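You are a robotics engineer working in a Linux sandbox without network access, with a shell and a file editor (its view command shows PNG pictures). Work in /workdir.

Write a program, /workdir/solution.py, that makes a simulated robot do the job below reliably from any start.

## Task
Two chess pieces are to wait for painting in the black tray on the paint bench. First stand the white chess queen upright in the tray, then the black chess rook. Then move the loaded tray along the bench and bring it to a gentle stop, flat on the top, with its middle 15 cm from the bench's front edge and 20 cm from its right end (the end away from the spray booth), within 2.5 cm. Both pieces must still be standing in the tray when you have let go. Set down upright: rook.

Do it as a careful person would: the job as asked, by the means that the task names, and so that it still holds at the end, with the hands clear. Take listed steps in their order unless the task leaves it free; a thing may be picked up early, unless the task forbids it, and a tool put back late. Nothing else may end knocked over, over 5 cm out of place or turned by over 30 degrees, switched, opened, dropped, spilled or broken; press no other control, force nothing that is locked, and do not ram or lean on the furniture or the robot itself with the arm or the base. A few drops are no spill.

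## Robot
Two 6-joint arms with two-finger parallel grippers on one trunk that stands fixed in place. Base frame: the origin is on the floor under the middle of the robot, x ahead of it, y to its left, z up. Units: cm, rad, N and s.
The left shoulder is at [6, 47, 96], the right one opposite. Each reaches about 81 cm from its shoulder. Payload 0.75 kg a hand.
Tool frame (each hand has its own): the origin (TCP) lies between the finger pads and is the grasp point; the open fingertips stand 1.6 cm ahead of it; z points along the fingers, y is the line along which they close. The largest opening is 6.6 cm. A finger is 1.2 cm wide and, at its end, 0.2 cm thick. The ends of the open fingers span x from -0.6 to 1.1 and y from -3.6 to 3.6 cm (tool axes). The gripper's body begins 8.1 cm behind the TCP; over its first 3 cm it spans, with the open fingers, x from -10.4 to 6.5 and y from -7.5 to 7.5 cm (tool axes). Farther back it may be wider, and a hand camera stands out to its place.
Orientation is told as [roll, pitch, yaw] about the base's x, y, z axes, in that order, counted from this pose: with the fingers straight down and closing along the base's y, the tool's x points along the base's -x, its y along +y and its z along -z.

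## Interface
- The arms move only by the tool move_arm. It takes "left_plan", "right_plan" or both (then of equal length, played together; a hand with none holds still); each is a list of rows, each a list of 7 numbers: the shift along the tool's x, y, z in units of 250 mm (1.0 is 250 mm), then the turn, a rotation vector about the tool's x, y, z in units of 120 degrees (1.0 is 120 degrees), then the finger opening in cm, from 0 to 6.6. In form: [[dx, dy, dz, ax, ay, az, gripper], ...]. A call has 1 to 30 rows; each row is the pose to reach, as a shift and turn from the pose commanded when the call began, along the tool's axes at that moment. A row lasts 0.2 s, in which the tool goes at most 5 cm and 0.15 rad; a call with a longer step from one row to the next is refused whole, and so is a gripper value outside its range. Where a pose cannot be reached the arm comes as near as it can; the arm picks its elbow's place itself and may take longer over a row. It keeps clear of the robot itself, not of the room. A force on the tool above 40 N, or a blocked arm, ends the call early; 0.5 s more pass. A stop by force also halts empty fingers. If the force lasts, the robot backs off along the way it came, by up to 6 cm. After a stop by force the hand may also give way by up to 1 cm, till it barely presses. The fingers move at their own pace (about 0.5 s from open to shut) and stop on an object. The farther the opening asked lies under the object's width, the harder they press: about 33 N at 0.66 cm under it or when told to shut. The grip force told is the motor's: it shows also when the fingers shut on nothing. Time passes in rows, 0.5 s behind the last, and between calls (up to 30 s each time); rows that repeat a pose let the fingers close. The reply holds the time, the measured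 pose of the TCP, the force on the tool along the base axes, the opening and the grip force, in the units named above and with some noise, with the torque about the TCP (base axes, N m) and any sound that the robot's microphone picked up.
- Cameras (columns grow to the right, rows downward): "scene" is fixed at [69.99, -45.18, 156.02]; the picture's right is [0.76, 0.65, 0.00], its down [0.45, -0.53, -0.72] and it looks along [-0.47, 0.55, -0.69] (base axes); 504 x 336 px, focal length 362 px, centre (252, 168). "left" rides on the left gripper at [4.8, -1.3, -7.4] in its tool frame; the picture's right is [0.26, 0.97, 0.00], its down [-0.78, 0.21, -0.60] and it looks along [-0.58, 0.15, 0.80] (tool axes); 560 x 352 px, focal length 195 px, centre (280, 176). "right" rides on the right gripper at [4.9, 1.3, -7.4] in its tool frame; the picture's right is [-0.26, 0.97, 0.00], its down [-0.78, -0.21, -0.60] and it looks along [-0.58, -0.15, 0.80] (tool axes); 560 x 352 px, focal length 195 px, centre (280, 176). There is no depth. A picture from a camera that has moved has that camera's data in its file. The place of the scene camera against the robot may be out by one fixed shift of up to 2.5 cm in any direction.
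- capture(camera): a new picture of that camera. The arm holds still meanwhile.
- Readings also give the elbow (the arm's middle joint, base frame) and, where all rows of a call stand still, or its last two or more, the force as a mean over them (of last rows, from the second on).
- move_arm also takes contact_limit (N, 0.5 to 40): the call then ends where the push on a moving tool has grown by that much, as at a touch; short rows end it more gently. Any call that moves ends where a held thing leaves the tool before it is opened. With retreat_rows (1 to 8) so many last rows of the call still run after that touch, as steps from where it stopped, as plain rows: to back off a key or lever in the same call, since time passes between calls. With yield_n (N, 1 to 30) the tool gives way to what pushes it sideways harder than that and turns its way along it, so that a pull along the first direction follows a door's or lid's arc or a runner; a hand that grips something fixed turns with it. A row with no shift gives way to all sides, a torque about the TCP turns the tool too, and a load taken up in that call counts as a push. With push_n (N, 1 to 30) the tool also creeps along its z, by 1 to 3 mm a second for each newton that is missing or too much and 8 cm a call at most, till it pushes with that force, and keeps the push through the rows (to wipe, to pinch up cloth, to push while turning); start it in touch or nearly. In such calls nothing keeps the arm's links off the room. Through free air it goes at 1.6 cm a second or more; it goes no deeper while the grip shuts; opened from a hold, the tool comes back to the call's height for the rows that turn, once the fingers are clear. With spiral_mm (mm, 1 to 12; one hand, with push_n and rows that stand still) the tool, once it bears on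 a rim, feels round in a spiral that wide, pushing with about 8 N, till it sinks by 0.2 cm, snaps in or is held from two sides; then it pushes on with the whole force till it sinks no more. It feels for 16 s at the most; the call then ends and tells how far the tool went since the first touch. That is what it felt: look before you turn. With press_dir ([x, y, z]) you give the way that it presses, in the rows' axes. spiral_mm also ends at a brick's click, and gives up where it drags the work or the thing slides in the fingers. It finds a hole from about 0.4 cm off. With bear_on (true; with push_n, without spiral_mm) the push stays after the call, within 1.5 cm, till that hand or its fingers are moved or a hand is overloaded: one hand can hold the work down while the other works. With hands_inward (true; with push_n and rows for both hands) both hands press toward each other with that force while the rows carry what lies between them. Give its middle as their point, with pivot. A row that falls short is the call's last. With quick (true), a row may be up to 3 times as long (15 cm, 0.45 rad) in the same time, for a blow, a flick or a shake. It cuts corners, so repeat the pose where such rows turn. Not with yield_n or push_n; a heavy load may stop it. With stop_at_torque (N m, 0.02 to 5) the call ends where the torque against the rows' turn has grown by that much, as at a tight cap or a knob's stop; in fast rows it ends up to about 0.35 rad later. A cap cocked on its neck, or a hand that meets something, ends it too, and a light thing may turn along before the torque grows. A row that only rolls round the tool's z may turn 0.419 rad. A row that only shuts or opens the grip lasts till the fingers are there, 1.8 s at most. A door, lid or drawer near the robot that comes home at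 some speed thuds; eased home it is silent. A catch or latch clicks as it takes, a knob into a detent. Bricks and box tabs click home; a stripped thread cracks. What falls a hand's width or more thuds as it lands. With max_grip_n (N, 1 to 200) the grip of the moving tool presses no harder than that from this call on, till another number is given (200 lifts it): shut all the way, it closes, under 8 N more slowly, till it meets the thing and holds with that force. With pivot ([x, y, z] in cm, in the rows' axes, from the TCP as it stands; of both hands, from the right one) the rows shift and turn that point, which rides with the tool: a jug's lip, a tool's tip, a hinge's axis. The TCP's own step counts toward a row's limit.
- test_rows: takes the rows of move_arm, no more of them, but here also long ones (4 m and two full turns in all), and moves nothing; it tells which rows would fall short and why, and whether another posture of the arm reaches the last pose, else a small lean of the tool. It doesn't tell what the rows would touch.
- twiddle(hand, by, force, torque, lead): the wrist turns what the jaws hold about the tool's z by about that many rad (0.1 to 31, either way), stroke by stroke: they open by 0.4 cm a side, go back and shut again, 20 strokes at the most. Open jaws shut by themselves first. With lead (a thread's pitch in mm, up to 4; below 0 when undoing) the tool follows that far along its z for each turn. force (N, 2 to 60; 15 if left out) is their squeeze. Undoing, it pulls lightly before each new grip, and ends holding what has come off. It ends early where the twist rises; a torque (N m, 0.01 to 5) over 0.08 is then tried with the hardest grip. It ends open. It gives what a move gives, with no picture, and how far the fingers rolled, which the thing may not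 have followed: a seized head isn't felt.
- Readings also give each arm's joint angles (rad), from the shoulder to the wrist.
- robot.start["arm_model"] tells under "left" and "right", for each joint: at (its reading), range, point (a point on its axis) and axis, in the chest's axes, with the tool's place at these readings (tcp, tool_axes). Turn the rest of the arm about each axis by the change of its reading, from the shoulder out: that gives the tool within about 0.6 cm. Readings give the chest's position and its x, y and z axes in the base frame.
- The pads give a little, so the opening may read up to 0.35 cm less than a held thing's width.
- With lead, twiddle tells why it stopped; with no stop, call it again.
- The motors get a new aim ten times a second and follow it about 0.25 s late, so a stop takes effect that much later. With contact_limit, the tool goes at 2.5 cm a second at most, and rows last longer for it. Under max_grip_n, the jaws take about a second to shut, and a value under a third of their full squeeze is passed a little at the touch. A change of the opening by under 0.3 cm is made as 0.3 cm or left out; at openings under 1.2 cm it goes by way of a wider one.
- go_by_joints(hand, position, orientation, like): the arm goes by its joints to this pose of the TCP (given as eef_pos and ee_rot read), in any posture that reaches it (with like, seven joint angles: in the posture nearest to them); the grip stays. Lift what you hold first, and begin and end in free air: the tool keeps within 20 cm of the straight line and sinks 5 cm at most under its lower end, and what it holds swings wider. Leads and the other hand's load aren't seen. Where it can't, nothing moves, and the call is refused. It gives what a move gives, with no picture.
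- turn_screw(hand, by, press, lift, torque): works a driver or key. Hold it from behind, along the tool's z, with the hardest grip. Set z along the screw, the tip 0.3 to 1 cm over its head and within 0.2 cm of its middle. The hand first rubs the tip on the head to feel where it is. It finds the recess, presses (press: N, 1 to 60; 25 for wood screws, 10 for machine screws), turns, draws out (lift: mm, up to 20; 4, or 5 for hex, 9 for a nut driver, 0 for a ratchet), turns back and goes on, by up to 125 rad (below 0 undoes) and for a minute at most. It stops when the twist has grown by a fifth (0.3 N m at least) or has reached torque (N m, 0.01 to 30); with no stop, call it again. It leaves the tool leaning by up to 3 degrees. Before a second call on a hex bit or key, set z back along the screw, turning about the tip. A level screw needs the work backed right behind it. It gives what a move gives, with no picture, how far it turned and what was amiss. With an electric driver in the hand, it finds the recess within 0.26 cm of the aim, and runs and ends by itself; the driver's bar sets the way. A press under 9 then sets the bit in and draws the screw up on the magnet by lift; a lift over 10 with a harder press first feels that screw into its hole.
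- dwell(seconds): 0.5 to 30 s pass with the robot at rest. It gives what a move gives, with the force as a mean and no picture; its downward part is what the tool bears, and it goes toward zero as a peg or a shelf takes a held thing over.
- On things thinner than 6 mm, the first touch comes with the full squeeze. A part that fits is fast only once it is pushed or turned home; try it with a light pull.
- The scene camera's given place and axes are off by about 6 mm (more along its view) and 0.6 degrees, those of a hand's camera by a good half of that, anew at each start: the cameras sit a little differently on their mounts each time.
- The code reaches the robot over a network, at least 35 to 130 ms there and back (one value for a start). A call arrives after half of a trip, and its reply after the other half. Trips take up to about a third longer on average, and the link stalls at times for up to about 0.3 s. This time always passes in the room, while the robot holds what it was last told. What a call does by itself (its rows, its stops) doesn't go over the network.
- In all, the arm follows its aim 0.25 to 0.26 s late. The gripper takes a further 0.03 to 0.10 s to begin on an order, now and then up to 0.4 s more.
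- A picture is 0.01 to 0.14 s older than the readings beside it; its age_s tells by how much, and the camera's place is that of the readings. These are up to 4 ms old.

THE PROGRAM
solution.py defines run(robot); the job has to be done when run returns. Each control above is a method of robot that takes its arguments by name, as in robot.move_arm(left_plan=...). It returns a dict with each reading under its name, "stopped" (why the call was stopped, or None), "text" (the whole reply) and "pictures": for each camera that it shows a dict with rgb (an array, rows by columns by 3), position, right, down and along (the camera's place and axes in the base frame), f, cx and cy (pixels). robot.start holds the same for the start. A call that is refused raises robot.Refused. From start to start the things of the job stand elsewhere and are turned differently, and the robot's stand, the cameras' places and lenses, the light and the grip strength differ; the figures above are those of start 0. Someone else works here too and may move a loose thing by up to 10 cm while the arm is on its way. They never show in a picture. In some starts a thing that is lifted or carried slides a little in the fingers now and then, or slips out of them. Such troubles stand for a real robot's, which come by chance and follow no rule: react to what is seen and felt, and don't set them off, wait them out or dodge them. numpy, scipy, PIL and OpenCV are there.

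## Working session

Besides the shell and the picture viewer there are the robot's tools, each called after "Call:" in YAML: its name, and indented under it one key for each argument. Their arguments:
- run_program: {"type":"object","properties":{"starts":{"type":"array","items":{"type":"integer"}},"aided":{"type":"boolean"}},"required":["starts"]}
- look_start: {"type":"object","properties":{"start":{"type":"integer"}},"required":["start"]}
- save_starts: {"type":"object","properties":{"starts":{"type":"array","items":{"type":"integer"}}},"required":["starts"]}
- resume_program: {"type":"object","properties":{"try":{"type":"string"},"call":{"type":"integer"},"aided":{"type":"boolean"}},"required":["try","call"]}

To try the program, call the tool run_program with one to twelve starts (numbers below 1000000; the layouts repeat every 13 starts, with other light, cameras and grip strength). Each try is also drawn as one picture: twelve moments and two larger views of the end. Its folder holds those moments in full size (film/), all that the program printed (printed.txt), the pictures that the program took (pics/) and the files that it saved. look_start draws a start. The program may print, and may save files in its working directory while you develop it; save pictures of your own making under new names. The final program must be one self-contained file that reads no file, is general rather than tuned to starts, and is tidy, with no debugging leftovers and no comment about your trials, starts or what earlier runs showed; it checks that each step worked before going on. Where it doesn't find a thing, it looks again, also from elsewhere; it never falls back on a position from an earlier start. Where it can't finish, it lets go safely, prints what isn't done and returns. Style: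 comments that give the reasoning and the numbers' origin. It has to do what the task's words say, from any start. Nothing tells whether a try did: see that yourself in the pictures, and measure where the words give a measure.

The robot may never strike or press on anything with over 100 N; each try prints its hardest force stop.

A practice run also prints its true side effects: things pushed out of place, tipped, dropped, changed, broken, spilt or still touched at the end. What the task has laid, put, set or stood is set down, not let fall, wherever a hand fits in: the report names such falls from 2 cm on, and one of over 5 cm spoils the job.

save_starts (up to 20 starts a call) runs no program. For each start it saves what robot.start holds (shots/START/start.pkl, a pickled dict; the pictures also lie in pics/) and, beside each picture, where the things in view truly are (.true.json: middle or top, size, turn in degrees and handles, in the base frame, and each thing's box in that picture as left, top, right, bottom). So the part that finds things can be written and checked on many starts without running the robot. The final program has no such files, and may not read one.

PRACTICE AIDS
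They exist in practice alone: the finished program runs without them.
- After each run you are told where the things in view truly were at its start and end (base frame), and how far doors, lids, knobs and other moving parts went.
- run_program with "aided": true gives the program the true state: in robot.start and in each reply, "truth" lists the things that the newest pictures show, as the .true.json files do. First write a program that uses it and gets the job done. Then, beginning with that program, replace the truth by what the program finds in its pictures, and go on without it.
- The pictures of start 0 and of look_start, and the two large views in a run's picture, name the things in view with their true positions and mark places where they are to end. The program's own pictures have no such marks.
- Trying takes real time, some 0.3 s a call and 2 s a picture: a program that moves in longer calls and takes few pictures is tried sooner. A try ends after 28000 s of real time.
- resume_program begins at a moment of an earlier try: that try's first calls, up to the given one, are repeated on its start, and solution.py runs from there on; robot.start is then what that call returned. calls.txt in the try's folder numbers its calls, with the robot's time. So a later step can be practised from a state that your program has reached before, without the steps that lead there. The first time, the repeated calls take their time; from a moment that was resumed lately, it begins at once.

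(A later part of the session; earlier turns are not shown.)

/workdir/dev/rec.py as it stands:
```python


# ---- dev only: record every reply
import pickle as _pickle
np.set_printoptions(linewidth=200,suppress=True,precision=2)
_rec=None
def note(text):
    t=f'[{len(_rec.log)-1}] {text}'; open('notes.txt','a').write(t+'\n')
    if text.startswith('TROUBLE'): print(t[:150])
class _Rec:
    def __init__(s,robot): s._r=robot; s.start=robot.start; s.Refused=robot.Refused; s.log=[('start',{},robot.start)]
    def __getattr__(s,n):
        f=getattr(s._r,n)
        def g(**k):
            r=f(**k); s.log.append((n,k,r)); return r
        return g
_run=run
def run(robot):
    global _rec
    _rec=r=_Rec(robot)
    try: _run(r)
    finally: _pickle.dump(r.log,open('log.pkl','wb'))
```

Call:
run_program:
  starts: [430,431,432,433,434,435,436,437,438,439,440,441]

```text
start 430: the program ran to its end; ended at 396 s after 169 calls; force stops 0; side effects: none; picture: runs/036_start430/film.png
truly, at the start (base frame, cm): printed queen middle [53.9, 1.7, 92.9], turned 86.0 degrees; vat top [48.9, 18.6, 90.4], turned 90.0 degrees; printed rook middle [49.7, -12.8, 92.3], turned 139.0 degrees; resin vat middle [48.9, 18.6, 91.5], turned 90.0 degrees; paint bench front top top [43.5, 12.5, 90.0], turned -90.0 degrees; printed mount middle [55.0, -19.5, 91.0], turned 90.0 degrees; sponge middle [62.0, -10.0, 91.6]; paint bench second drawer middle [50.0, 7.3, 76.8], slid to 0.0 (shut 0.0, open 36.0)
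truly, at the end (base frame, cm): printed queen middle [44.7, -7.8, 93.3], turned 101.0 degrees; vat top [44.7, -5.1, 90.4], turned 90.0 degrees; printed rook middle [44.9, -2.6, 92.7], turned -23.0 degrees; resin vat middle [44.7, -5.1, 91.5], turned 90.0 degrees; paint bench front top top [43.5, 12.5, 90.0], turned -90.0 degrees; printed mount middle [55.0, -19.5, 91.0], turned 90.0 degrees
truly, parts that move: paint bench second drawer slides from 0 (shut) to 360 (open) mm: 0 at the start, 0 to 0 on the way, 0 at the end; spray cleaner trigger turns from 0 (shut) to 20 (open) degrees: -0 at the start, -0 to -0 on the way, -0 at the end
Setback: the right arm was stopped: the held thing left the tool.
Done.

start 431: the program ran to its end; ended at 411 s after 168 calls; force stops 0; side effects: none; picture: runs/036_start431/film.png
truly, at the start (base frame, cm): printed queen middle [33.5, -6.6, 92.9], turned -172.0 degrees; vat top [34.5, 23.3, 90.4], turned 90.0 degrees; printed rook middle [36.8, -13.1, 92.3], turned -138.0 degrees; resin vat middle [34.5, 23.3, 91.5], turned 90.0 degrees; paint bench front top top [38.5, 7.5, 90.0], turned -90.0 degrees; printed mount middle [48.3, -24.5, 91.0], turned 90.0 degrees; sponge middle [57.0, -15.0, 91.6]; paint bench second drawer middle [45.0, 2.3, 76.8], slid to 0.0 (shut 0.0, open 36.0)
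truly, at the end (base frame, cm): printed queen middle [38.5, -11.8, 93.3], turned -167.0 degrees; vat top [38.9, -9.7, 90.4], turned 86.0 degrees; printed rook middle [39.2, -6.7, 92.7], turned -27.0 degrees; resin vat middle [38.9, -9.7, 91.5], turned 86.0 degrees; paint bench front top top [38.5, 7.5, 90.0], turned -90.0 degrees; printed mount middle [48.3, -24.5, 91.0], turned 90.0 degrees; spray booth power switch middle [54.9, 52.0, 120.9], turned to -11.0 degrees (shut -11.0, open 11.0); sponge middle [57.0, -15.0, 91.6]
truly, parts that move: paint bench second drawer slides from 0 (shut) to 360 (open) mm: 0 at the start, 0 to 0 on the way, 0 at the end; spray booth power switch turns from -11 (shut) to 11 (open) degrees: -11 at the start, -11 to -11 on the way, -11 at the end; spray cleaner trigger turns from 0 (shut) to 20 (open) degrees: -0 at the start, -0 to -0 on the way, -0 at the end; paint bench first drawer slides from 0 (shut) to 360 (open) mm: 0 at the start, 0 to 0 on the way, 0 at the end
Setback: the left arm was stopped: the held thing left the tool.
Done.

start 432: the program ran to its end; ended at 635 s after 266 calls; force stops 0; side effects: printed queen was let fall 5 cm into its place; picture: runs/036_start432/film.png
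truly, at the start (base frame, cm): printed queen middle [41.1, -1.9, 92.9], turned -42.0 degrees; vat top [48.2, 10.3, 90.4], turned 90.0 degrees; printed rook middle [41.6, -8.3, 92.3], turned -168.0 degrees; resin vat middle [48.2, 10.3, 91.5], turned 90.0 degrees; paint bench front top top [43.5, 12.5, 90.0], turned -90.0 degrees; printed mount middle [55.0, -19.5, 91.0], turned 90.0 degrees; sponge middle [62.0, -10.0, 91.6]; paint bench second drawer middle [50.0, 7.3, 76.8], slid to 0.0 (shut 0.0, open 36.0)
truly, at the end (base frame, cm): printed queen middle [44.8, -7.2, 93.3], turned -158.0 degrees; vat top [44.6, -4.7, 90.4], turned 89.0 degrees; printed rook middle [45.2, -2.1, 92.7], turned 176.0 degrees; resin vat middle [44.6, -4.7, 91.5], turned 89.0 degrees; paint bench front top top [43.5, 12.5, 90.0], turned -90.0 degrees; printed mount middle [55.0, -19.5, 91.0], turned 90.0 degrees
truly, parts that move: paint bench second drawer slides from 0 (shut) to 360 (open) mm: 0 at the start, 0 to 0 on the way, 0 at the end; spray cleaner trigger turns from 0 (shut) to 20 (open) degrees: -0 at the start, -0 to -0 on the way, -0 at the end
Setback: the left arm was stopped: the held thing left the tool.
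Setback: the rook is not where it was.
Done.

start 433: the program ran to its end; ended at 461 s after 196 calls; force stops 0; side effects: none; picture: runs/036_start433/film.png
truly, at the start (base frame, cm): printed queen middle [50.4, -11.2, 92.9], turned 128.0 degrees; vat top [49.6, 12.4, 90.4], turned 90.0 degrees; printed rook middle [63.0, -6.3, 92.3], turned 163.0 degrees; resin vat middle [49.6, 12.4, 91.5], turned 90.0 degrees; paint bench front top top [48.5, 7.5, 90.0], turned -90.0 degrees; printed mount middle [60.2, -24.5, 91.0], turned 90.0 degrees; paint bench second drawer middle [55.0, 2.3, 76.8], slid to 0.0 (shut 0.0, open 36.0)
truly, at the end (base frame, cm): printed queen middle [48.8, -11.9, 93.3], turned -62.0 degrees; vat top [48.9, -9.5, 90.4], turned 86.0 degrees; printed rook middle [49.0, -6.2, 92.7], turned 159.0 degrees; resin vat middle [48.9, -9.5, 91.5], turned 86.0 degrees; paint bench front top top [48.5, 7.5, 90.0], turned -90.0 degrees; printed mount middle [60.2, -24.5, 91.0], turned 90.0 degrees
truly, parts that move: paint bench second drawer slides from 0 (shut) to 360 (open) mm: 0 at the start, 0 to 0 on the way, 0 at the end; spray cleaner trigger turns from 0 (shut) to 20 (open) degrees: -0 at the start, -0 to -0 on the way, -0 at the end
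Setback: the right arm was stopped: the held thing left the tool.
Done.

start 434: the program ran to its end; ended at 278 s after 125 calls; force stops 0; side effects: none; picture: runs/036_start434/film.png
truly, at the start (base frame, cm): printed queen middle [48.4, 9.4, 92.9], turned -46.0 degrees; vat top [38.4, 18.6, 90.4], turned 90.0 degrees; printed rook middle [41.8, 1.8, 92.3], turned 151.0 degrees; resin vat middle [38.4, 18.6, 91.5], turned 90.0 degrees; paint bench front top top [38.5, 17.5, 90.0], turned -90.0 degrees; printed mount middle [52.4, -14.5, 91.0], turned 90.0 degrees; sponge middle [57.0, -5.0, 91.6]; paint bench second drawer middle [45.0, 12.3, 76.8], slid to 0.0 (shut 0.0, open 36.0)
truly, at the end (base frame, cm): printed queen middle [39.0, -2.2, 93.3], turned -50.0 degrees; vat top [39.3, 0.3, 90.4], turned 87.0 degrees; printed rook middle [39.8, 3.3, 92.7], turned 114.0 degrees; resin vat middle [39.3, 0.3, 91.5], turned 87.0 degrees; paint bench front top top [38.5, 17.5, 90.0], turned -90.0 degrees; printed mount middle [52.4, -14.5, 91.0], turned 90.0 degrees
truly, parts that move: paint bench second drawer slides from 0 (shut) to 360 (open) mm: 0 at the start, 0 to 0 on the way, 0 at the end; spray cleaner trigger turns from 0 (shut) to 20 (open) degrees: -0 at the start, -0 to -0 on the way, -0 at the end
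Setback: the left arm was stopped: the held thing left the tool.
Done.

start 435: the program ran to its end; ended at 459 s after 197 calls; force stops 0; side effects: none; picture: runs/036_start435/film.png
truly, at the start (base frame, cm): printed queen middle [46.5, 1.0, 92.9], turned -115.0 degrees; vat top [35.9, 32.6, 90.4], turned 90.0 degrees; printed rook middle [41.6, 0.7, 92.3], turned 82.0 degrees; resin vat middle [35.9, 32.6, 91.5], turned 90.0 degrees; paint bench front top top [38.5, 17.5, 90.0], turned -90.0 degrees; printed mount middle [50.5, -14.5, 91.0], turned 90.0 degrees; sponge middle [57.0, -5.0, 91.6]; spray booth power switch middle [54.9, 62.0, 120.9], turned to -11.0 degrees (shut -11.0, open 11.0); spray cleaner trigger middle [72.0, 46.1, 108.0], turned to -0.0 degrees (shut 0.0, open 20.0); spray cleaner middle [72.0, 43.0, 101.2], turned -90.0 degrees
truly, at the end (base frame, cm): printed queen middle [38.7, -2.3, 93.3], turned -134.0 degrees; vat top [38.9, 0.3, 90.4], turned 87.0 degrees; printed rook middle [39.0, 3.8, 92.7], turned -36.0 degrees; resin vat middle [38.9, 0.3, 91.5], turned 87.0 degrees; paint bench front top top [38.5, 17.5, 90.0], turned -90.0 degrees; printed mount middle [50.5, -14.5, 91.0], turned 90.0 degrees; spray booth power switch middle [54.9, 62.0, 120.9], turned to -11.0 degrees (shut -11.0, open 11.0)
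truly, parts that move: spray booth power switch turns from -11 (shut) to 11 (open) degrees: -11 at the start, -11 to -11 on the way, -11 at the end; spray cleaner trigger turns from 0 (shut) to 20 (open) degrees: -0 at the start, -0 to -0 on the way, -0 at the end; paint bench second drawer slides from 0 (shut) to 360 (open) mm: 0 at the start, 0 to 0 on the way, 0 at the end
Setback: the left arm was stopped: the held thing left the tool.
Done.

start 436: the program ran to its end; ended at 327 s after 149 calls; force stops 0; side effects: none; picture: runs/036_start436/film.png
truly, at the start (base frame, cm): printed queen middle [51.1, 6.6, 92.9], turned 75.0 degrees; vat top [39.9, 34.1, 90.4], turned 90.0 degrees; printed rook middle [43.7, -16.0, 92.3], turned 48.0 degrees; resin vat middle [39.9, 34.1, 91.5], turned 90.0 degrees; paint bench front top top [38.5, 17.5, 90.0], turned -90.0 degrees; printed mount middle [50.3, -14.5, 91.0], turned 90.0 degrees; sponge middle [57.0, -5.0, 91.6]; paint bench second drawer middle [45.0, 12.3, 76.8], slid to 0.0 (shut 0.0, open 36.0); art brush middle [77.0, 19.5, 102.6], turned -172.0 degrees; spray cleaner middle [72.0, 43.0, 101.2], turned -90.0 degrees; spray cleaner trigger middle [72.0, 46.1, 108.0], turned to -0.0 degrees (shut 0.0, open 20.0); art brush middle [77.5, 21.2, 102.6], turned 139.0 degrees; art brush middle [77.7, 18.5, 102.4], turned -175.0 degrees
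truly, at the end (base frame, cm): printed queen middle [39.2, -1.7, 93.3], turned 79.0 degrees; vat top [39.8, -0.1, 90.4], turned 86.0 degrees; printed rook middle [40.0, 3.4, 92.7], turned 74.0 degrees; resin vat middle [39.8, -0.1, 91.5], turned 86.0 degrees; paint bench front top top [38.5, 17.5, 90.0], turned -90.0 degrees; printed mount middle [50.3, -14.5, 91.0], turned 90.0 degrees
truly, parts that move: paint bench second drawer slides from 0 (shut) to 360 (open) mm: 0 at the start, 0 to 0 on the way, 0 at the end; spray cleaner trigger turns from 0 (shut) to 20 (open) degrees: -0 at the start, -0 to -0 on the way, -0 at the end
Setback: the right arm was stopped: the held thing left the tool.
Done.

start 437: the program ran to its end; ended at 381 s after 166 calls; force stops 0; side effects: none; picture: runs/036_start437/film.png
truly, at the start (base frame, cm): printed queen middle [37.2, -3.0, 92.9], turned 116.0 degrees; vat top [55.4, 13.9, 90.4], turned 90.0 degrees; printed rook middle [35.9, 1.8, 92.3], turned 131.0 degrees; resin vat middle [55.4, 13.9, 91.5], turned 90.0 degrees; paint bench front top top [48.5, 12.5, 90.0], turned -90.0 degrees; printed mount middle [48.7, -19.5, 91.0], turned 90.0 degrees; paint bench second drawer middle [55.0, 7.3, 76.8], slid to 0.0 (shut 0.0, open 36.0); sponge middle [67.0, -10.0, 91.6]
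truly, at the end (base frame, cm): printed queen middle [50.0, -7.5, 93.3], turned 144.0 degrees; vat top [49.8, -4.7, 90.4], turned 89.0 degrees; printed rook middle [50.6, -1.8, 92.7], turned -104.0 degrees; resin vat middle [49.8, -4.7, 91.5], turned 89.0 degrees; paint bench front top top [48.5, 12.5, 90.0], turned -90.0 degrees; printed mount middle [48.7, -19.5, 91.0], turned 90.0 degrees
truly, parts that move: paint bench second drawer slides from 0 (shut) to 360 (open) mm: 0 at the start, 0 to 0 on the way, 0 at the end; spray cleaner trigger turns from 0 (shut) to 20 (open) degrees: -0 at the start, -0 to -0 on the way, -0 at the end
Setback: the left arm was stopped: the held thing left the tool.
Done.

start 438: the program ran to its end; ended at 484 s after 196 calls; force stops 0; side effects: none; picture: runs/036_start438/film.png
truly, at the start (base frame, cm): printed queen middle [42.6, -2.3, 92.9], turned -33.0 degrees; vat top [35.2, 17.2, 90.4], turned 90.0 degrees; printed rook middle [36.5, -6.7, 92.3], turned -69.0 degrees; resin vat middle [35.2, 17.2, 91.5], turned 90.0 degrees; paint bench front top top [38.5, 12.5, 90.0], turned -90.0 degrees; printed mount middle [48.3, -19.5, 91.0], turned 90.0 degrees; sponge middle [57.0, -10.0, 91.6]; paint bench second drawer middle [45.0, 7.3, 76.8], slid to 0.0 (shut 0.0, open 36.0)
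truly, at the end (base frame, cm): printed queen middle [38.9, -7.5, 93.3], turned -24.0 degrees; vat top [39.2, -5.2, 90.4], turned 86.0 degrees; printed rook middle [39.6, -2.3, 92.7], turned -125.0 degrees; resin vat middle [39.2, -5.2, 91.5], turned 86.0 degrees; paint bench front top top [38.5, 12.5, 90.0], turned -90.0 degrees; printed mount middle [48.3, -19.5, 91.0], turned 90.0 degrees
truly, parts that move: paint bench second drawer slides from 0 (shut) to 360 (open) mm: 0 at the start, 0 to 0 on the way, 0 at the end; spray cleaner trigger turns from 0 (shut) to 20 (open) degrees: -0 at the start, -0 to -0 on the way, -0 at the end
Setback: the left arm was stopped: the held thing left the tool.
Done.

start 439: the program ran to its end; ended at 1017 s after 372 calls; force stops 0; side effects: chess piece tipped; printed rook was let fall 4 cm into its place; picture: runs/036_start439/film.png
truly, at the start (base frame, cm): printed queen middle [45.2, -3.1, 92.9], turned 69.0 degrees; vat top [50.8, 16.5, 90.4], turned 90.0 degrees; printed rook middle [52.6, 3.6, 92.3], turned -6.0 degrees; resin vat middle [50.8, 16.5, 91.5], turned 90.0 degrees; paint bench front top top [38.5, 12.5, 90.0], turned -90.0 degrees; printed mount middle [52.0, -19.5, 91.0], turned 90.0 degrees; sponge middle [57.0, -10.0, 91.6]; paint bench second drawer middle [45.0, 7.3, 76.8], slid to 0.0 (shut 0.0, open 36.0)
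truly, at the end (base frame, cm): printed queen middle [50.9, 14.2, 93.3], turned 69.0 degrees; vat top [50.8, 16.5, 90.4], turned 90.0 degrees; printed rook middle [60.4, 2.4, 90.9], turned 48.0 degrees; resin vat middle [50.8, 16.5, 91.5], turned 90.0 degrees; paint bench front top top [38.5, 12.5, 90.0], turned -90.0 degrees; printed mount middle [52.0, -19.5, 91.0], turned 90.0 degrees
truly, parts that move: paint bench second drawer slides from 0 (shut) to 360 (open) mm: 0 at the start, 0 to 0 on the way, 0 at the end; spray cleaner trigger turns from 0 (shut) to 20 (open) degrees: -0 at the start, -0 to -0 on the way, -0 at the end
Setback: the left arm was stopped: the held thing left the tool.
Setback: no hand can get at the rook.
Setback: no hand can get at the rook.
Setback: no hand can get at the rook.
Setback: no hand can get at the rook.
Setback: no hand can get at the rook.
Setback: no hand can get at the rook.
Setback: no hand can get at the rook.
Setback: no hand can get at the rook.
Setback: no hand can get at the rook.
Setback: no hand can get at the rook.
Setback: no hand can get at the rook.
Setback: no hand can get at the rook.
Setback: no hand can get at the rook.
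Setback: no hand can get at the rook.
Not done: stand the rook in the tray.
Not done: move the tray to its place.

start 440: the program ran to its end; ended at 390 s after 166 calls; force stops 0; side effects: none; picture: runs/036_start440/film.png
truly, at the start (base frame, cm): printed queen middle [40.1, -2.9, 92.9], turned -21.0 degrees; vat top [57.1, 13.7, 90.4], turned 90.0 degrees; printed rook middle [45.7, -5.7, 92.3], turned 76.0 degrees; resin vat middle [57.1, 13.7, 91.5], turned 90.0 degrees; paint bench front top top [43.5, 12.5, 90.0], turned -90.0 degrees; printed mount middle [56.1, -19.5, 91.0], turned 90.0 degrees; sponge middle [62.0, -10.0, 91.6]; paint bench second drawer middle [50.0, 7.3, 76.8], slid to 0.0 (shut 0.0, open 36.0)
truly, at the end (base frame, cm): printed queen middle [46.6, -7.5, 93.3], turned 156.0 degrees; vat top [45.1, -4.7, 90.4], turned 93.0 degrees; printed rook middle [46.0, -1.6, 92.7], turned 74.0 degrees; resin vat middle [45.1, -4.7, 91.5], turned 93.0 degrees; paint bench front top top [43.5, 12.5, 90.0], turned -90.0 degrees; printed mount middle [56.1, -19.5, 91.0], turned 90.0 degrees
truly, parts that move: paint bench second drawer slides from 0 (shut) to 360 (open) mm: 0 at the start, 0 to 0 on the way, 0 at the end; spray cleaner trigger turns from 0 (shut) to 20 (open) degrees: -0 at the start, -0 to -0 on the way, -0 at the end
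Setback: the left arm was stopped: the held thing left the tool.
Done.

start 441: the program ran to its end; ended at 636 s after 268 calls; force stops 0; side effects: none; picture: runs/036_start441/film.png
truly, at the start (base frame, cm): printed queen middle [57.7, 13.5, 92.9], turned 116.0 degrees; vat top [41.2, 20.6, 90.4], turned 90.0 degrees; printed rook middle [46.5, -15.7, 92.3], turned 3.0 degrees; resin vat middle [41.2, 20.6, 91.5], turned 90.0 degrees; paint bench front top top [43.5, 17.5, 90.0], turned -90.0 degrees; printed mount middle [56.1, -14.5, 91.0], turned 90.0 degrees; spray booth middle [64.0, 78.1, 105.2], turned -90.0 degrees; paint bench first drawer middle [50.0, 72.8, 76.8], slid to 0.0 (shut 0.0, open 36.0); sponge middle [62.0, -5.0, 91.6]
truly, at the end (base frame, cm): printed queen middle [44.4, -3.1, 93.3], turned -156.0 degrees; vat top [44.5, -0.5, 90.4], turned 89.0 degrees; printed rook middle [44.5, 2.0, 92.7], turned 15.0 degrees; resin vat middle [44.5, -0.5, 91.5], turned 89.0 degrees; paint bench front top top [43.5, 17.5, 90.0], turned -90.0 degrees; printed mount middle [56.1, -14.5, 91.0], turned 90.0 degrees
truly, parts that move: paint bench first drawer slides from 0 (shut) to 360 (open) mm: 0 at the start, 0 to 0 on the way, 0 at the end; paint bench second drawer slides from 0 (shut) to 360 (open) mm: 0 at the start, 0 to 0 on the way, 0 at the end; spray cleaner trigger turns from 0 (shut) to 20 (open) degrees: -0 at the start, -0 to -0 on the way, -0 at the end
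Setback: the left arm was stopped: the held thing left the tool.
Setback: the right arm was stopped: stopped in row 6 (right hand): the held thing left the tool; the commanded pose is now the measured one.
Done.
```

```bash
cd /workdir/runs; for s in 432 439; do echo "=== $s"; grep -E "FAULT|find |plan |put |way |trouble|grip|down at" 036_start$s/notes.txt | cut -c1-150 | head -60; done; echo; for s in 430 431 433 434 435 436 437 438 440 441; do echo "=== $s"; grep -E "FAULT|find (queen|rook)|trouble" 036_start$s/notes.txt | tail -n +3 | cut -c1-110; done
```

```text
=== 432
[24] find tray [48.34  9.79 91.5 ] axis [0. 0. 1.] 0.85 shown 5.99
[24] find queen [41.13 -2.49 92.9 ] axis [0. 0. 1.] 0.82 shown 5.35
[24] find rook [41.65 -8.86 92.3 ] axis [0. 0. 1.] 0.82 shown 4.73
[24] way 0.0 cost 0.22
[24] plan queen left lean 35 head -75 strain 0.26 tilt 0.0
[30] grip 1.67
[30] put lean 35 head -45 strain 0.02 at [48.33  7.19 90.4 ]
[32] FAULT drop after 11 rows, tilt -35
[35] trouble Trouble('the left arm was stopped: the held thing left the tool')
[54] find queen [48.91  4.83 91.58] axis [ 0.99 -0.09 -0.09] 0.91 shown 6.62
[61] find queen [48.91  4.81 91.58] axis [ 0.99 -0.08 -0.09] 0.87 shown 3.00
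[61] way 0.0 cost inf
[61] way 20.0 cost 12.71
[61] plan queen left lean 25 head -79 strain 0.44 tilt 1.7
[64] trouble Trouble('the rook is not where it was')
[83] find queen [48.92  4.83 91.58] axis [ 0.99 -0.08 -0.09] 0.91 shown 6.64
[90] find queen [48.94  4.8  91.58] axis [ 0.99 -0.08 -0.09] 0.87 shown 3.00
[90] way 0.0 cost inf
[90] way 20.0 cost 12.79
[90] plan queen left lean 25 head -80 strain 0.45 tilt 1.7
[97] grip 5.97
[97] put lean 25 head 0 strain 0.78 at [39.25 -4.79 91.43]
[104] down at [ 0.08 -0.09 -0.05]
[115] find queen [40.16 -2.1  91.18] axis [ 0.25  0.96 -0.09] 0.86 shown 3.00
[122] find queen [40.16 -2.1  91.18] axis [ 0.25  0.97 -0.09] 0.86 shown 3.00
[122] way 0.0 cost inf
[122] way 20.0 cost 2.38
[122] plan queen left lean 25 head -104 strain 0.60 tilt 1.7
[130] grip 1.62
[130] put lean 25 head 1 strain 0.68 at [42.89 -2.   91.43]
[138] down at [ 0.04  0.04 -0.09]
[149] find queen [39.94 -2.16 91.18] axis [-1.    0.04 -0.09] 0.85 shown 3.00
[156] find queen [39.94 -2.15 91.18] axis [-1.    0.04 -0.09] 0.85 shown 3.00
[156] way 0.0 cost 2.19
[156] plan queen left lean 45 head -2 strain 0.71 tilt 0.0
[164] grip 1.71
[164] put lean -49 head -210 strain 0.36 at [40. -2. 90.]
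[175] down at [ 0.22 -0.21 -0.01]
[190] way 0.0 cost 0.17
[190] plan queen left lean 35 head -45 strain 0.13 tilt 0.0
[198] grip 1.71
[198] put lean 35 head -45 strain 0.02 at [48.32  7.16 90.4 ]
[206] down at [ 0.19 -0.03  0.04]
[216] way 0.0 cost 1.40
[216] plan rook left lean 45 head -45 strain 0.21 tilt 0.0
[225] grip 1.51
[225] put lean 45 head -60 strain 0.29 at [48.45 12.25 90.4 ]
[234] down at [0.38 0.08 0.12]
[245] slide left way [ -3.75 -15.09   0.  ] cost 1.58 lean 35 head -1 at [-0.6   7.67  3.02]
[250] grip 0.6
=== 439
[24] find tray [50.79 16.13 91.5 ] axis [0. 0. 1.] 0.81 shown 5.70
[24] find queen [45.1  -3.57 92.9 ] axis [0. 0. 1.] 0.85 shown 5.69
[24] find rook [52.52  3.2  92.3 ] axis [0. 0. 1.] 0.79 shown 6.51
[24] way 0.0 cost 0.56
[24] plan queen left lean 35 head -45 strain 0.35 tilt 0.0
[30] grip 1.62
[30] put lean 34 head -45 strain 0.11 at [50.78 13.53 90.4 ]
[37] down at [0.32 0.03 0.04]
[47] way 0.0 cost 1.44
[47] plan rook left lean 35 head -30 strain 0.37 tilt 0.0
[53] grip 1.65
[53] put lean 35 head -60 strain 0.36 at [50.61 18.67 90.4 ]
[56] FAULT drop after 5 rows, tilt -35
[59] trouble Trouble('the left arm was stopped: the held thing left the tool')
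[79] find rook [60.13  2.   91.12] axis [ 0.41 -0.91 -0.09] 0.70 shown 7.82
[81] find rook [59.99  1.68 91.12] axis [ 0.48 -0.88 -0.09] 0.66 shown 1.00
[84] find rook [60.18  2.03 91.12] axis [ 0.42 -0.9  -0.09] 0.66 shown 2.00
[84] way 0.0 cost inf
[84] way 20.0 cost inf
[84] trouble Trouble('no hand can get at the rook')
[101] find rook [60.14  2.   91.12] axis [ 0.41 -0.91 -0.09] 0.70 shown 7.82
[103] find rook [59.99  1.69 91.12] axis [ 0.47 -0.88 -0.09] 0.67 shown 1.00
[106] find rook [60.18  2.   91.12] axis [ 0.43 -0.9  -0.09] 0.67 shown 2.00
[106] way 0.0 cost inf
[106] way 20.0 cost inf
[106] trouble Trouble('no hand can get at the rook')
[123] find rook [60.15  2.01 91.12] axis [ 0.42 -0.9  -0.09] 0.70 shown 7.83
[125] find rook [59.99  1.65 91.12] axis [ 0.46 -0.89 -0.09] 0.66 shown 1.00
[128] find rook [60.18  2.03 91.12] axis [ 0.43 -0.9  -0.09] 0.66 shown 2.00
[128] way 0.0 cost inf
[128] way 20.0 cost inf
[128] trouble Trouble('no hand can get at the rook')
[145] find rook [60.13  2.01 91.12] axis [ 0.42 -0.9  -0.09] 0.69 shown 7.81
[147] find rook [59.98  1.7  91.12] axis [ 0.47 -0.88 -0.09] 0.67 shown 1.00
[150] find rook [60.15  2.08 91.12] axis [ 0.43 -0.9  -0.09] 0.66 shown 2.00
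[150] way 0.0 cost inf
[150] way 20.0 cost inf
[150] trouble Trouble('no hand can get at the rook')
[167] find rook [60.13  1.99 91.12] axis [ 0.42 -0.9  -0.09] 0.70 shown 7.81
[169] find rook [59.99  1.69 91.12] axis [ 0.49 -0.87 -0.09] 0.68 shown 1.00
[172] find rook [60.19  2.04 91.12] axis [ 0.42 -0.9  -0.09] 0.66 shown 2.00
[172] way 0.0 cost inf
[172] way 20.0 cost inf
[172] trouble Trouble('no hand can get at the rook')
[189] find rook [60.14  2.02 91.12] axis [ 0.42 -0.9  -0.09] 0.70 shown 7.81
[191] find rook [59.99  1.69 91.12] axis [ 0.47 -0.88 -0.09] 0.67 shown 1.00
[194] find rook [60.17  2.06 91.12] axis [ 0.43 -0.9  -0.09] 0.67 shown 2.00
[194] way 0.0 cost inf
[194] way 20.0 cost inf
[194] trouble Trouble('no hand can get at the rook')
[211] find rook [60.14  2.01 91.12] axis [ 0.42 -0.91 -0.09] 0.69 shown 7.81
[213] find rook [60.02  1.67 91.12] axis [ 0.47 -0.88 -0.09] 0.67 shown 1.00
[216] find rook [60.18  2.01 91.12] axis [ 0.43 -0.9  -0.09] 0.67 shown 2.00
[216] way 0.0 cost inf
[216] way 20.0 cost inf
[216] trouble Trouble('no hand can get at the rook')
[233] find rook [60.14  2.   91.12] axis [ 0.42 -0.9  -0.09] 0.69 shown 7.82
[235] find rook [60.    1.71 91.12] axis [ 0.48 -0.87 -0.09] 0.67 shown 1.00
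[238] find rook [60.19  2.01 91.12] axis [ 0.42 -0.91 -0.09] 0.67 shown 2.00
[238] way 0.0 cost inf

=== 430
[57] FAULT drop after 5 rows, tilt -35
[60] trouble Trouble('the right arm was stopped: the held thing left the tool')
[80] find rook [ 42.3  -11.91  91.12] axis [-0.96 -0.27 -0.09] 0.65 shown 5.38
[86] find rook [ 42.27 -11.91  91.12] axis [-0.96 -0.27 -0.09] 0.60 shown 3.00
=== 431
[59] FAULT drop after 5 rows, tilt 35
[62] trouble Trouble('the left arm was stopped: the held thing left the tool')
[81] find rook [ 41.13 -17.32  91.12] axis [ 0.07 -0.99 -0.09] 0.56 shown 4.34
[87] find rook [ 41.11 -17.35  91.12] axis [ 0.07 -0.99 -0.09] 0.55 shown 3.00
=== 433
[31] FAULT drop after 11 rows, tilt 35
[34] trouble Trouble('the right arm was stopped: the held thing left the tool')
[56] find queen [40.54 -0.57 91.18] axis [-1.    0.05 -0.09] 0.85 shown 5.65
[62] find queen [40.49 -0.66 91.18] axis [-1.    0.04 -0.09] 0.87 shown 3.00
=== 434
[54] FAULT drop after 7 rows, tilt -45
[57] trouble Trouble('the left arm was stopped: the held thing left the tool')
[76] find rook [46.46  8.96 92.3 ] axis [0. 0. 1.] 0.79 shown 5.42
=== 435
[55] FAULT drop after 17 rows, tilt 35
[58] trouble Trouble('the left arm was stopped: the held thing left the tool')
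[78] find rook [50.66 22.52 91.12] axis [-0.77  0.63 -0.09] 0.64 shown 4.52
[85] find rook [50.67 22.58 91.12] axis [-0.76  0.64 -0.09] 0.60 shown 3.00
[110] find rook [34.33  0.2  91.12] axis [-1.    0.02 -0.09] 0.58 shown 3.00
[117] find rook [34.31  0.2  91.12] axis [-1.    0.01 -0.09] 0.59 shown 3.00
=== 436
[56] FAULT drop after 14 rows, tilt -45
[59] trouble Trouble('the right arm was stopped: the held thing left the tool')
[80] find rook [33.32 -1.69 92.3 ] axis [0. 0. 1.] 0.81 shown 3.05
=== 437
[55] FAULT drop after 5 rows, tilt -45
[58] trouble Trouble('the left arm was stopped: the held thing left the tool')
[78] find rook [35.59  7.74 91.12] axis [-0.78  0.63 -0.09] 0.59 shown 2.88
[85] find rook [35.53  7.71 91.12] axis [-0.79  0.61 -0.09] 0.55 shown 2.49
=== 438
[56] FAULT drop after 6 rows, tilt -35
[59] trouble Trouble('the left arm was stopped: the held thing left the tool')
[78] find rook [38.91  6.   91.12] axis [-0.41  0.91 -0.09] 0.68 shown 3.02
[85] find rook [38.89  6.06 91.12] axis [-0.4   0.91 -0.09] 0.53 shown 2.81
[110] find rook [34.08  0.26 91.12] axis [-1.    0.04 -0.09] 0.55 shown 3.00
[117] find rook [34.09  0.27 91.12] axis [-1.    0.03 -0.09] 0.55 shown 3.00
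=== 440
[32] FAULT drop after 6 rows, tilt -35
[35] trouble Trouble('the left arm was stopped: the held thing left the tool')
[54] find queen [38.26  6.08 91.18] axis [-0.66  0.74 -0.09] 0.84 shown 3.88
[54] find rook [44.13  0.51 92.3 ] axis [0. 0. 1.] 0.84 shown 4.66
[61] find queen [38.27  6.08 91.18] axis [-0.67  0.74 -0.09] 0.87 shown 3.00
=== 441
[33] FAULT drop after 14 rows, tilt -35
[36] trouble Trouble('the left arm was stopped: the held thing left the tool')
[55] find queen [42.26 16.67 91.58] axis [ 0.72 -0.69 -0.09] 0.81 shown 4.86
[62] find queen [42.23 16.68 91.58] axis [ 0.72 -0.68 -0.09] 0.86 shown 3.00
[88] find queen [37.81  5.6  91.18] axis [-0.86 -0.5  -0.09] 0.83 shown 3.00
[95] find queen [37.8   5.59 91.18] axis [-0.86 -0.5  -0.09] 0.83 shown 3.00
[105] trouble Trouble('the right arm was stopped: stopped in row 6 (right hand): the held thing left the tool;
[127] find queen [35.47  3.99 91.18] axis [-0.83 -0.55 -0.09] 0.81 shown 3.17
[134] find queen [35.43  4.03 91.18] axis [-0.83 -0.54 -0.09] 0.79 shown 3.00
```

View /workdir/runs/036_start439/film.png

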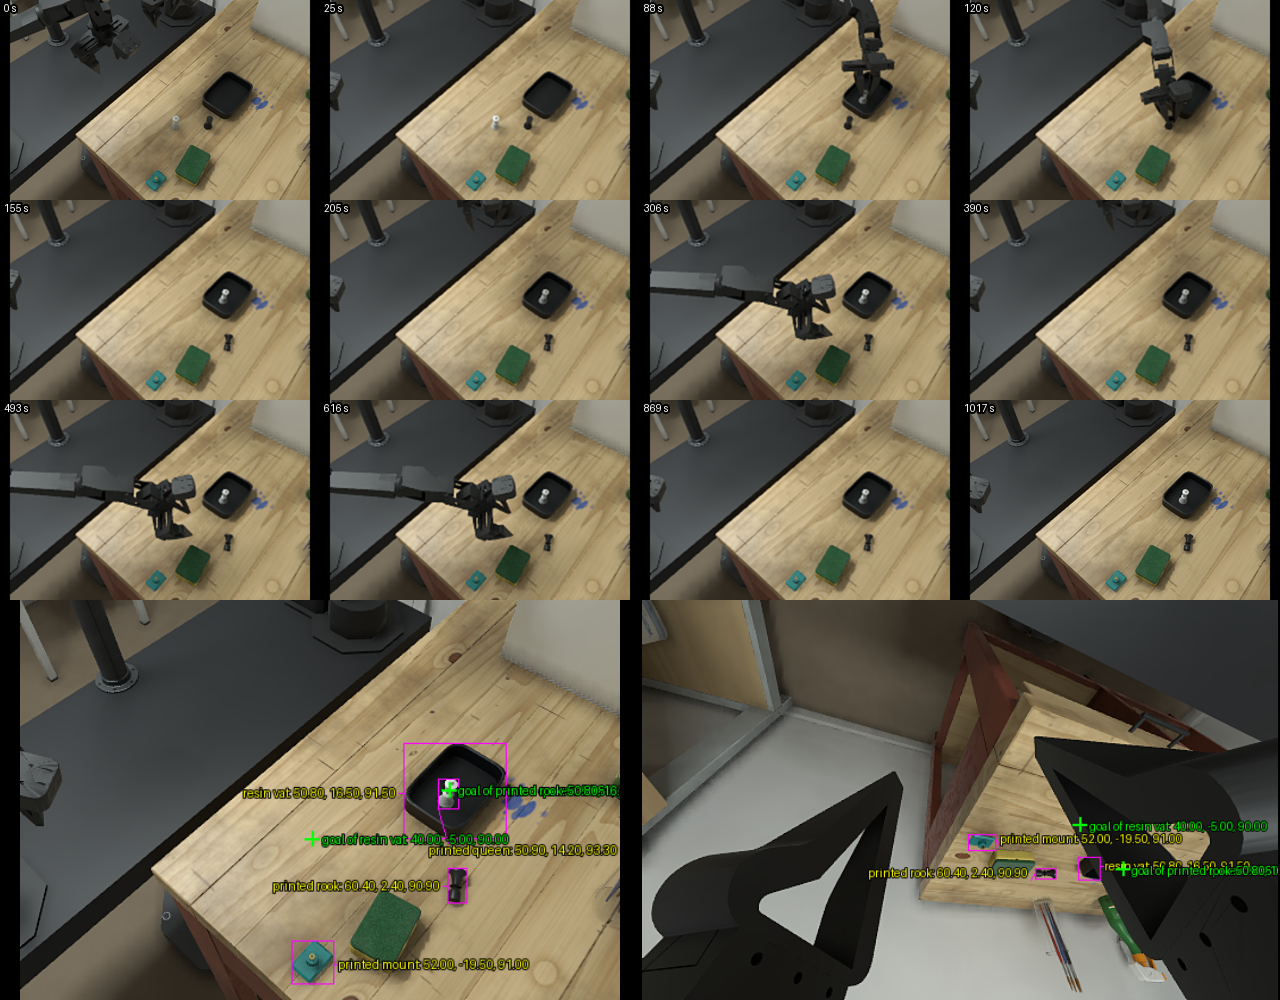

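```bash
cd /workdir/dev; python mk.py final; cp ../solution.py final_d.py; md5sum ../solution.py; diff final_c.py final_d.py; grep -nE "note\(|truth|open\(|pickle|FAULT" ../solution.py
```

```text
1707 lines
b76a51ebd93f36ae7572cbc4734f6015  ../solution.py
1588a1589,1594
>         if not piece.upright():
>             # Views from before and after someone shifts a standing piece can blend into a fallen
>             # one, so it takes a second, fresh set of views to believe that.
>             self.take_stock([piece], self.inspect(piece.middle()))
>             if piece.upright():
>                 return
```

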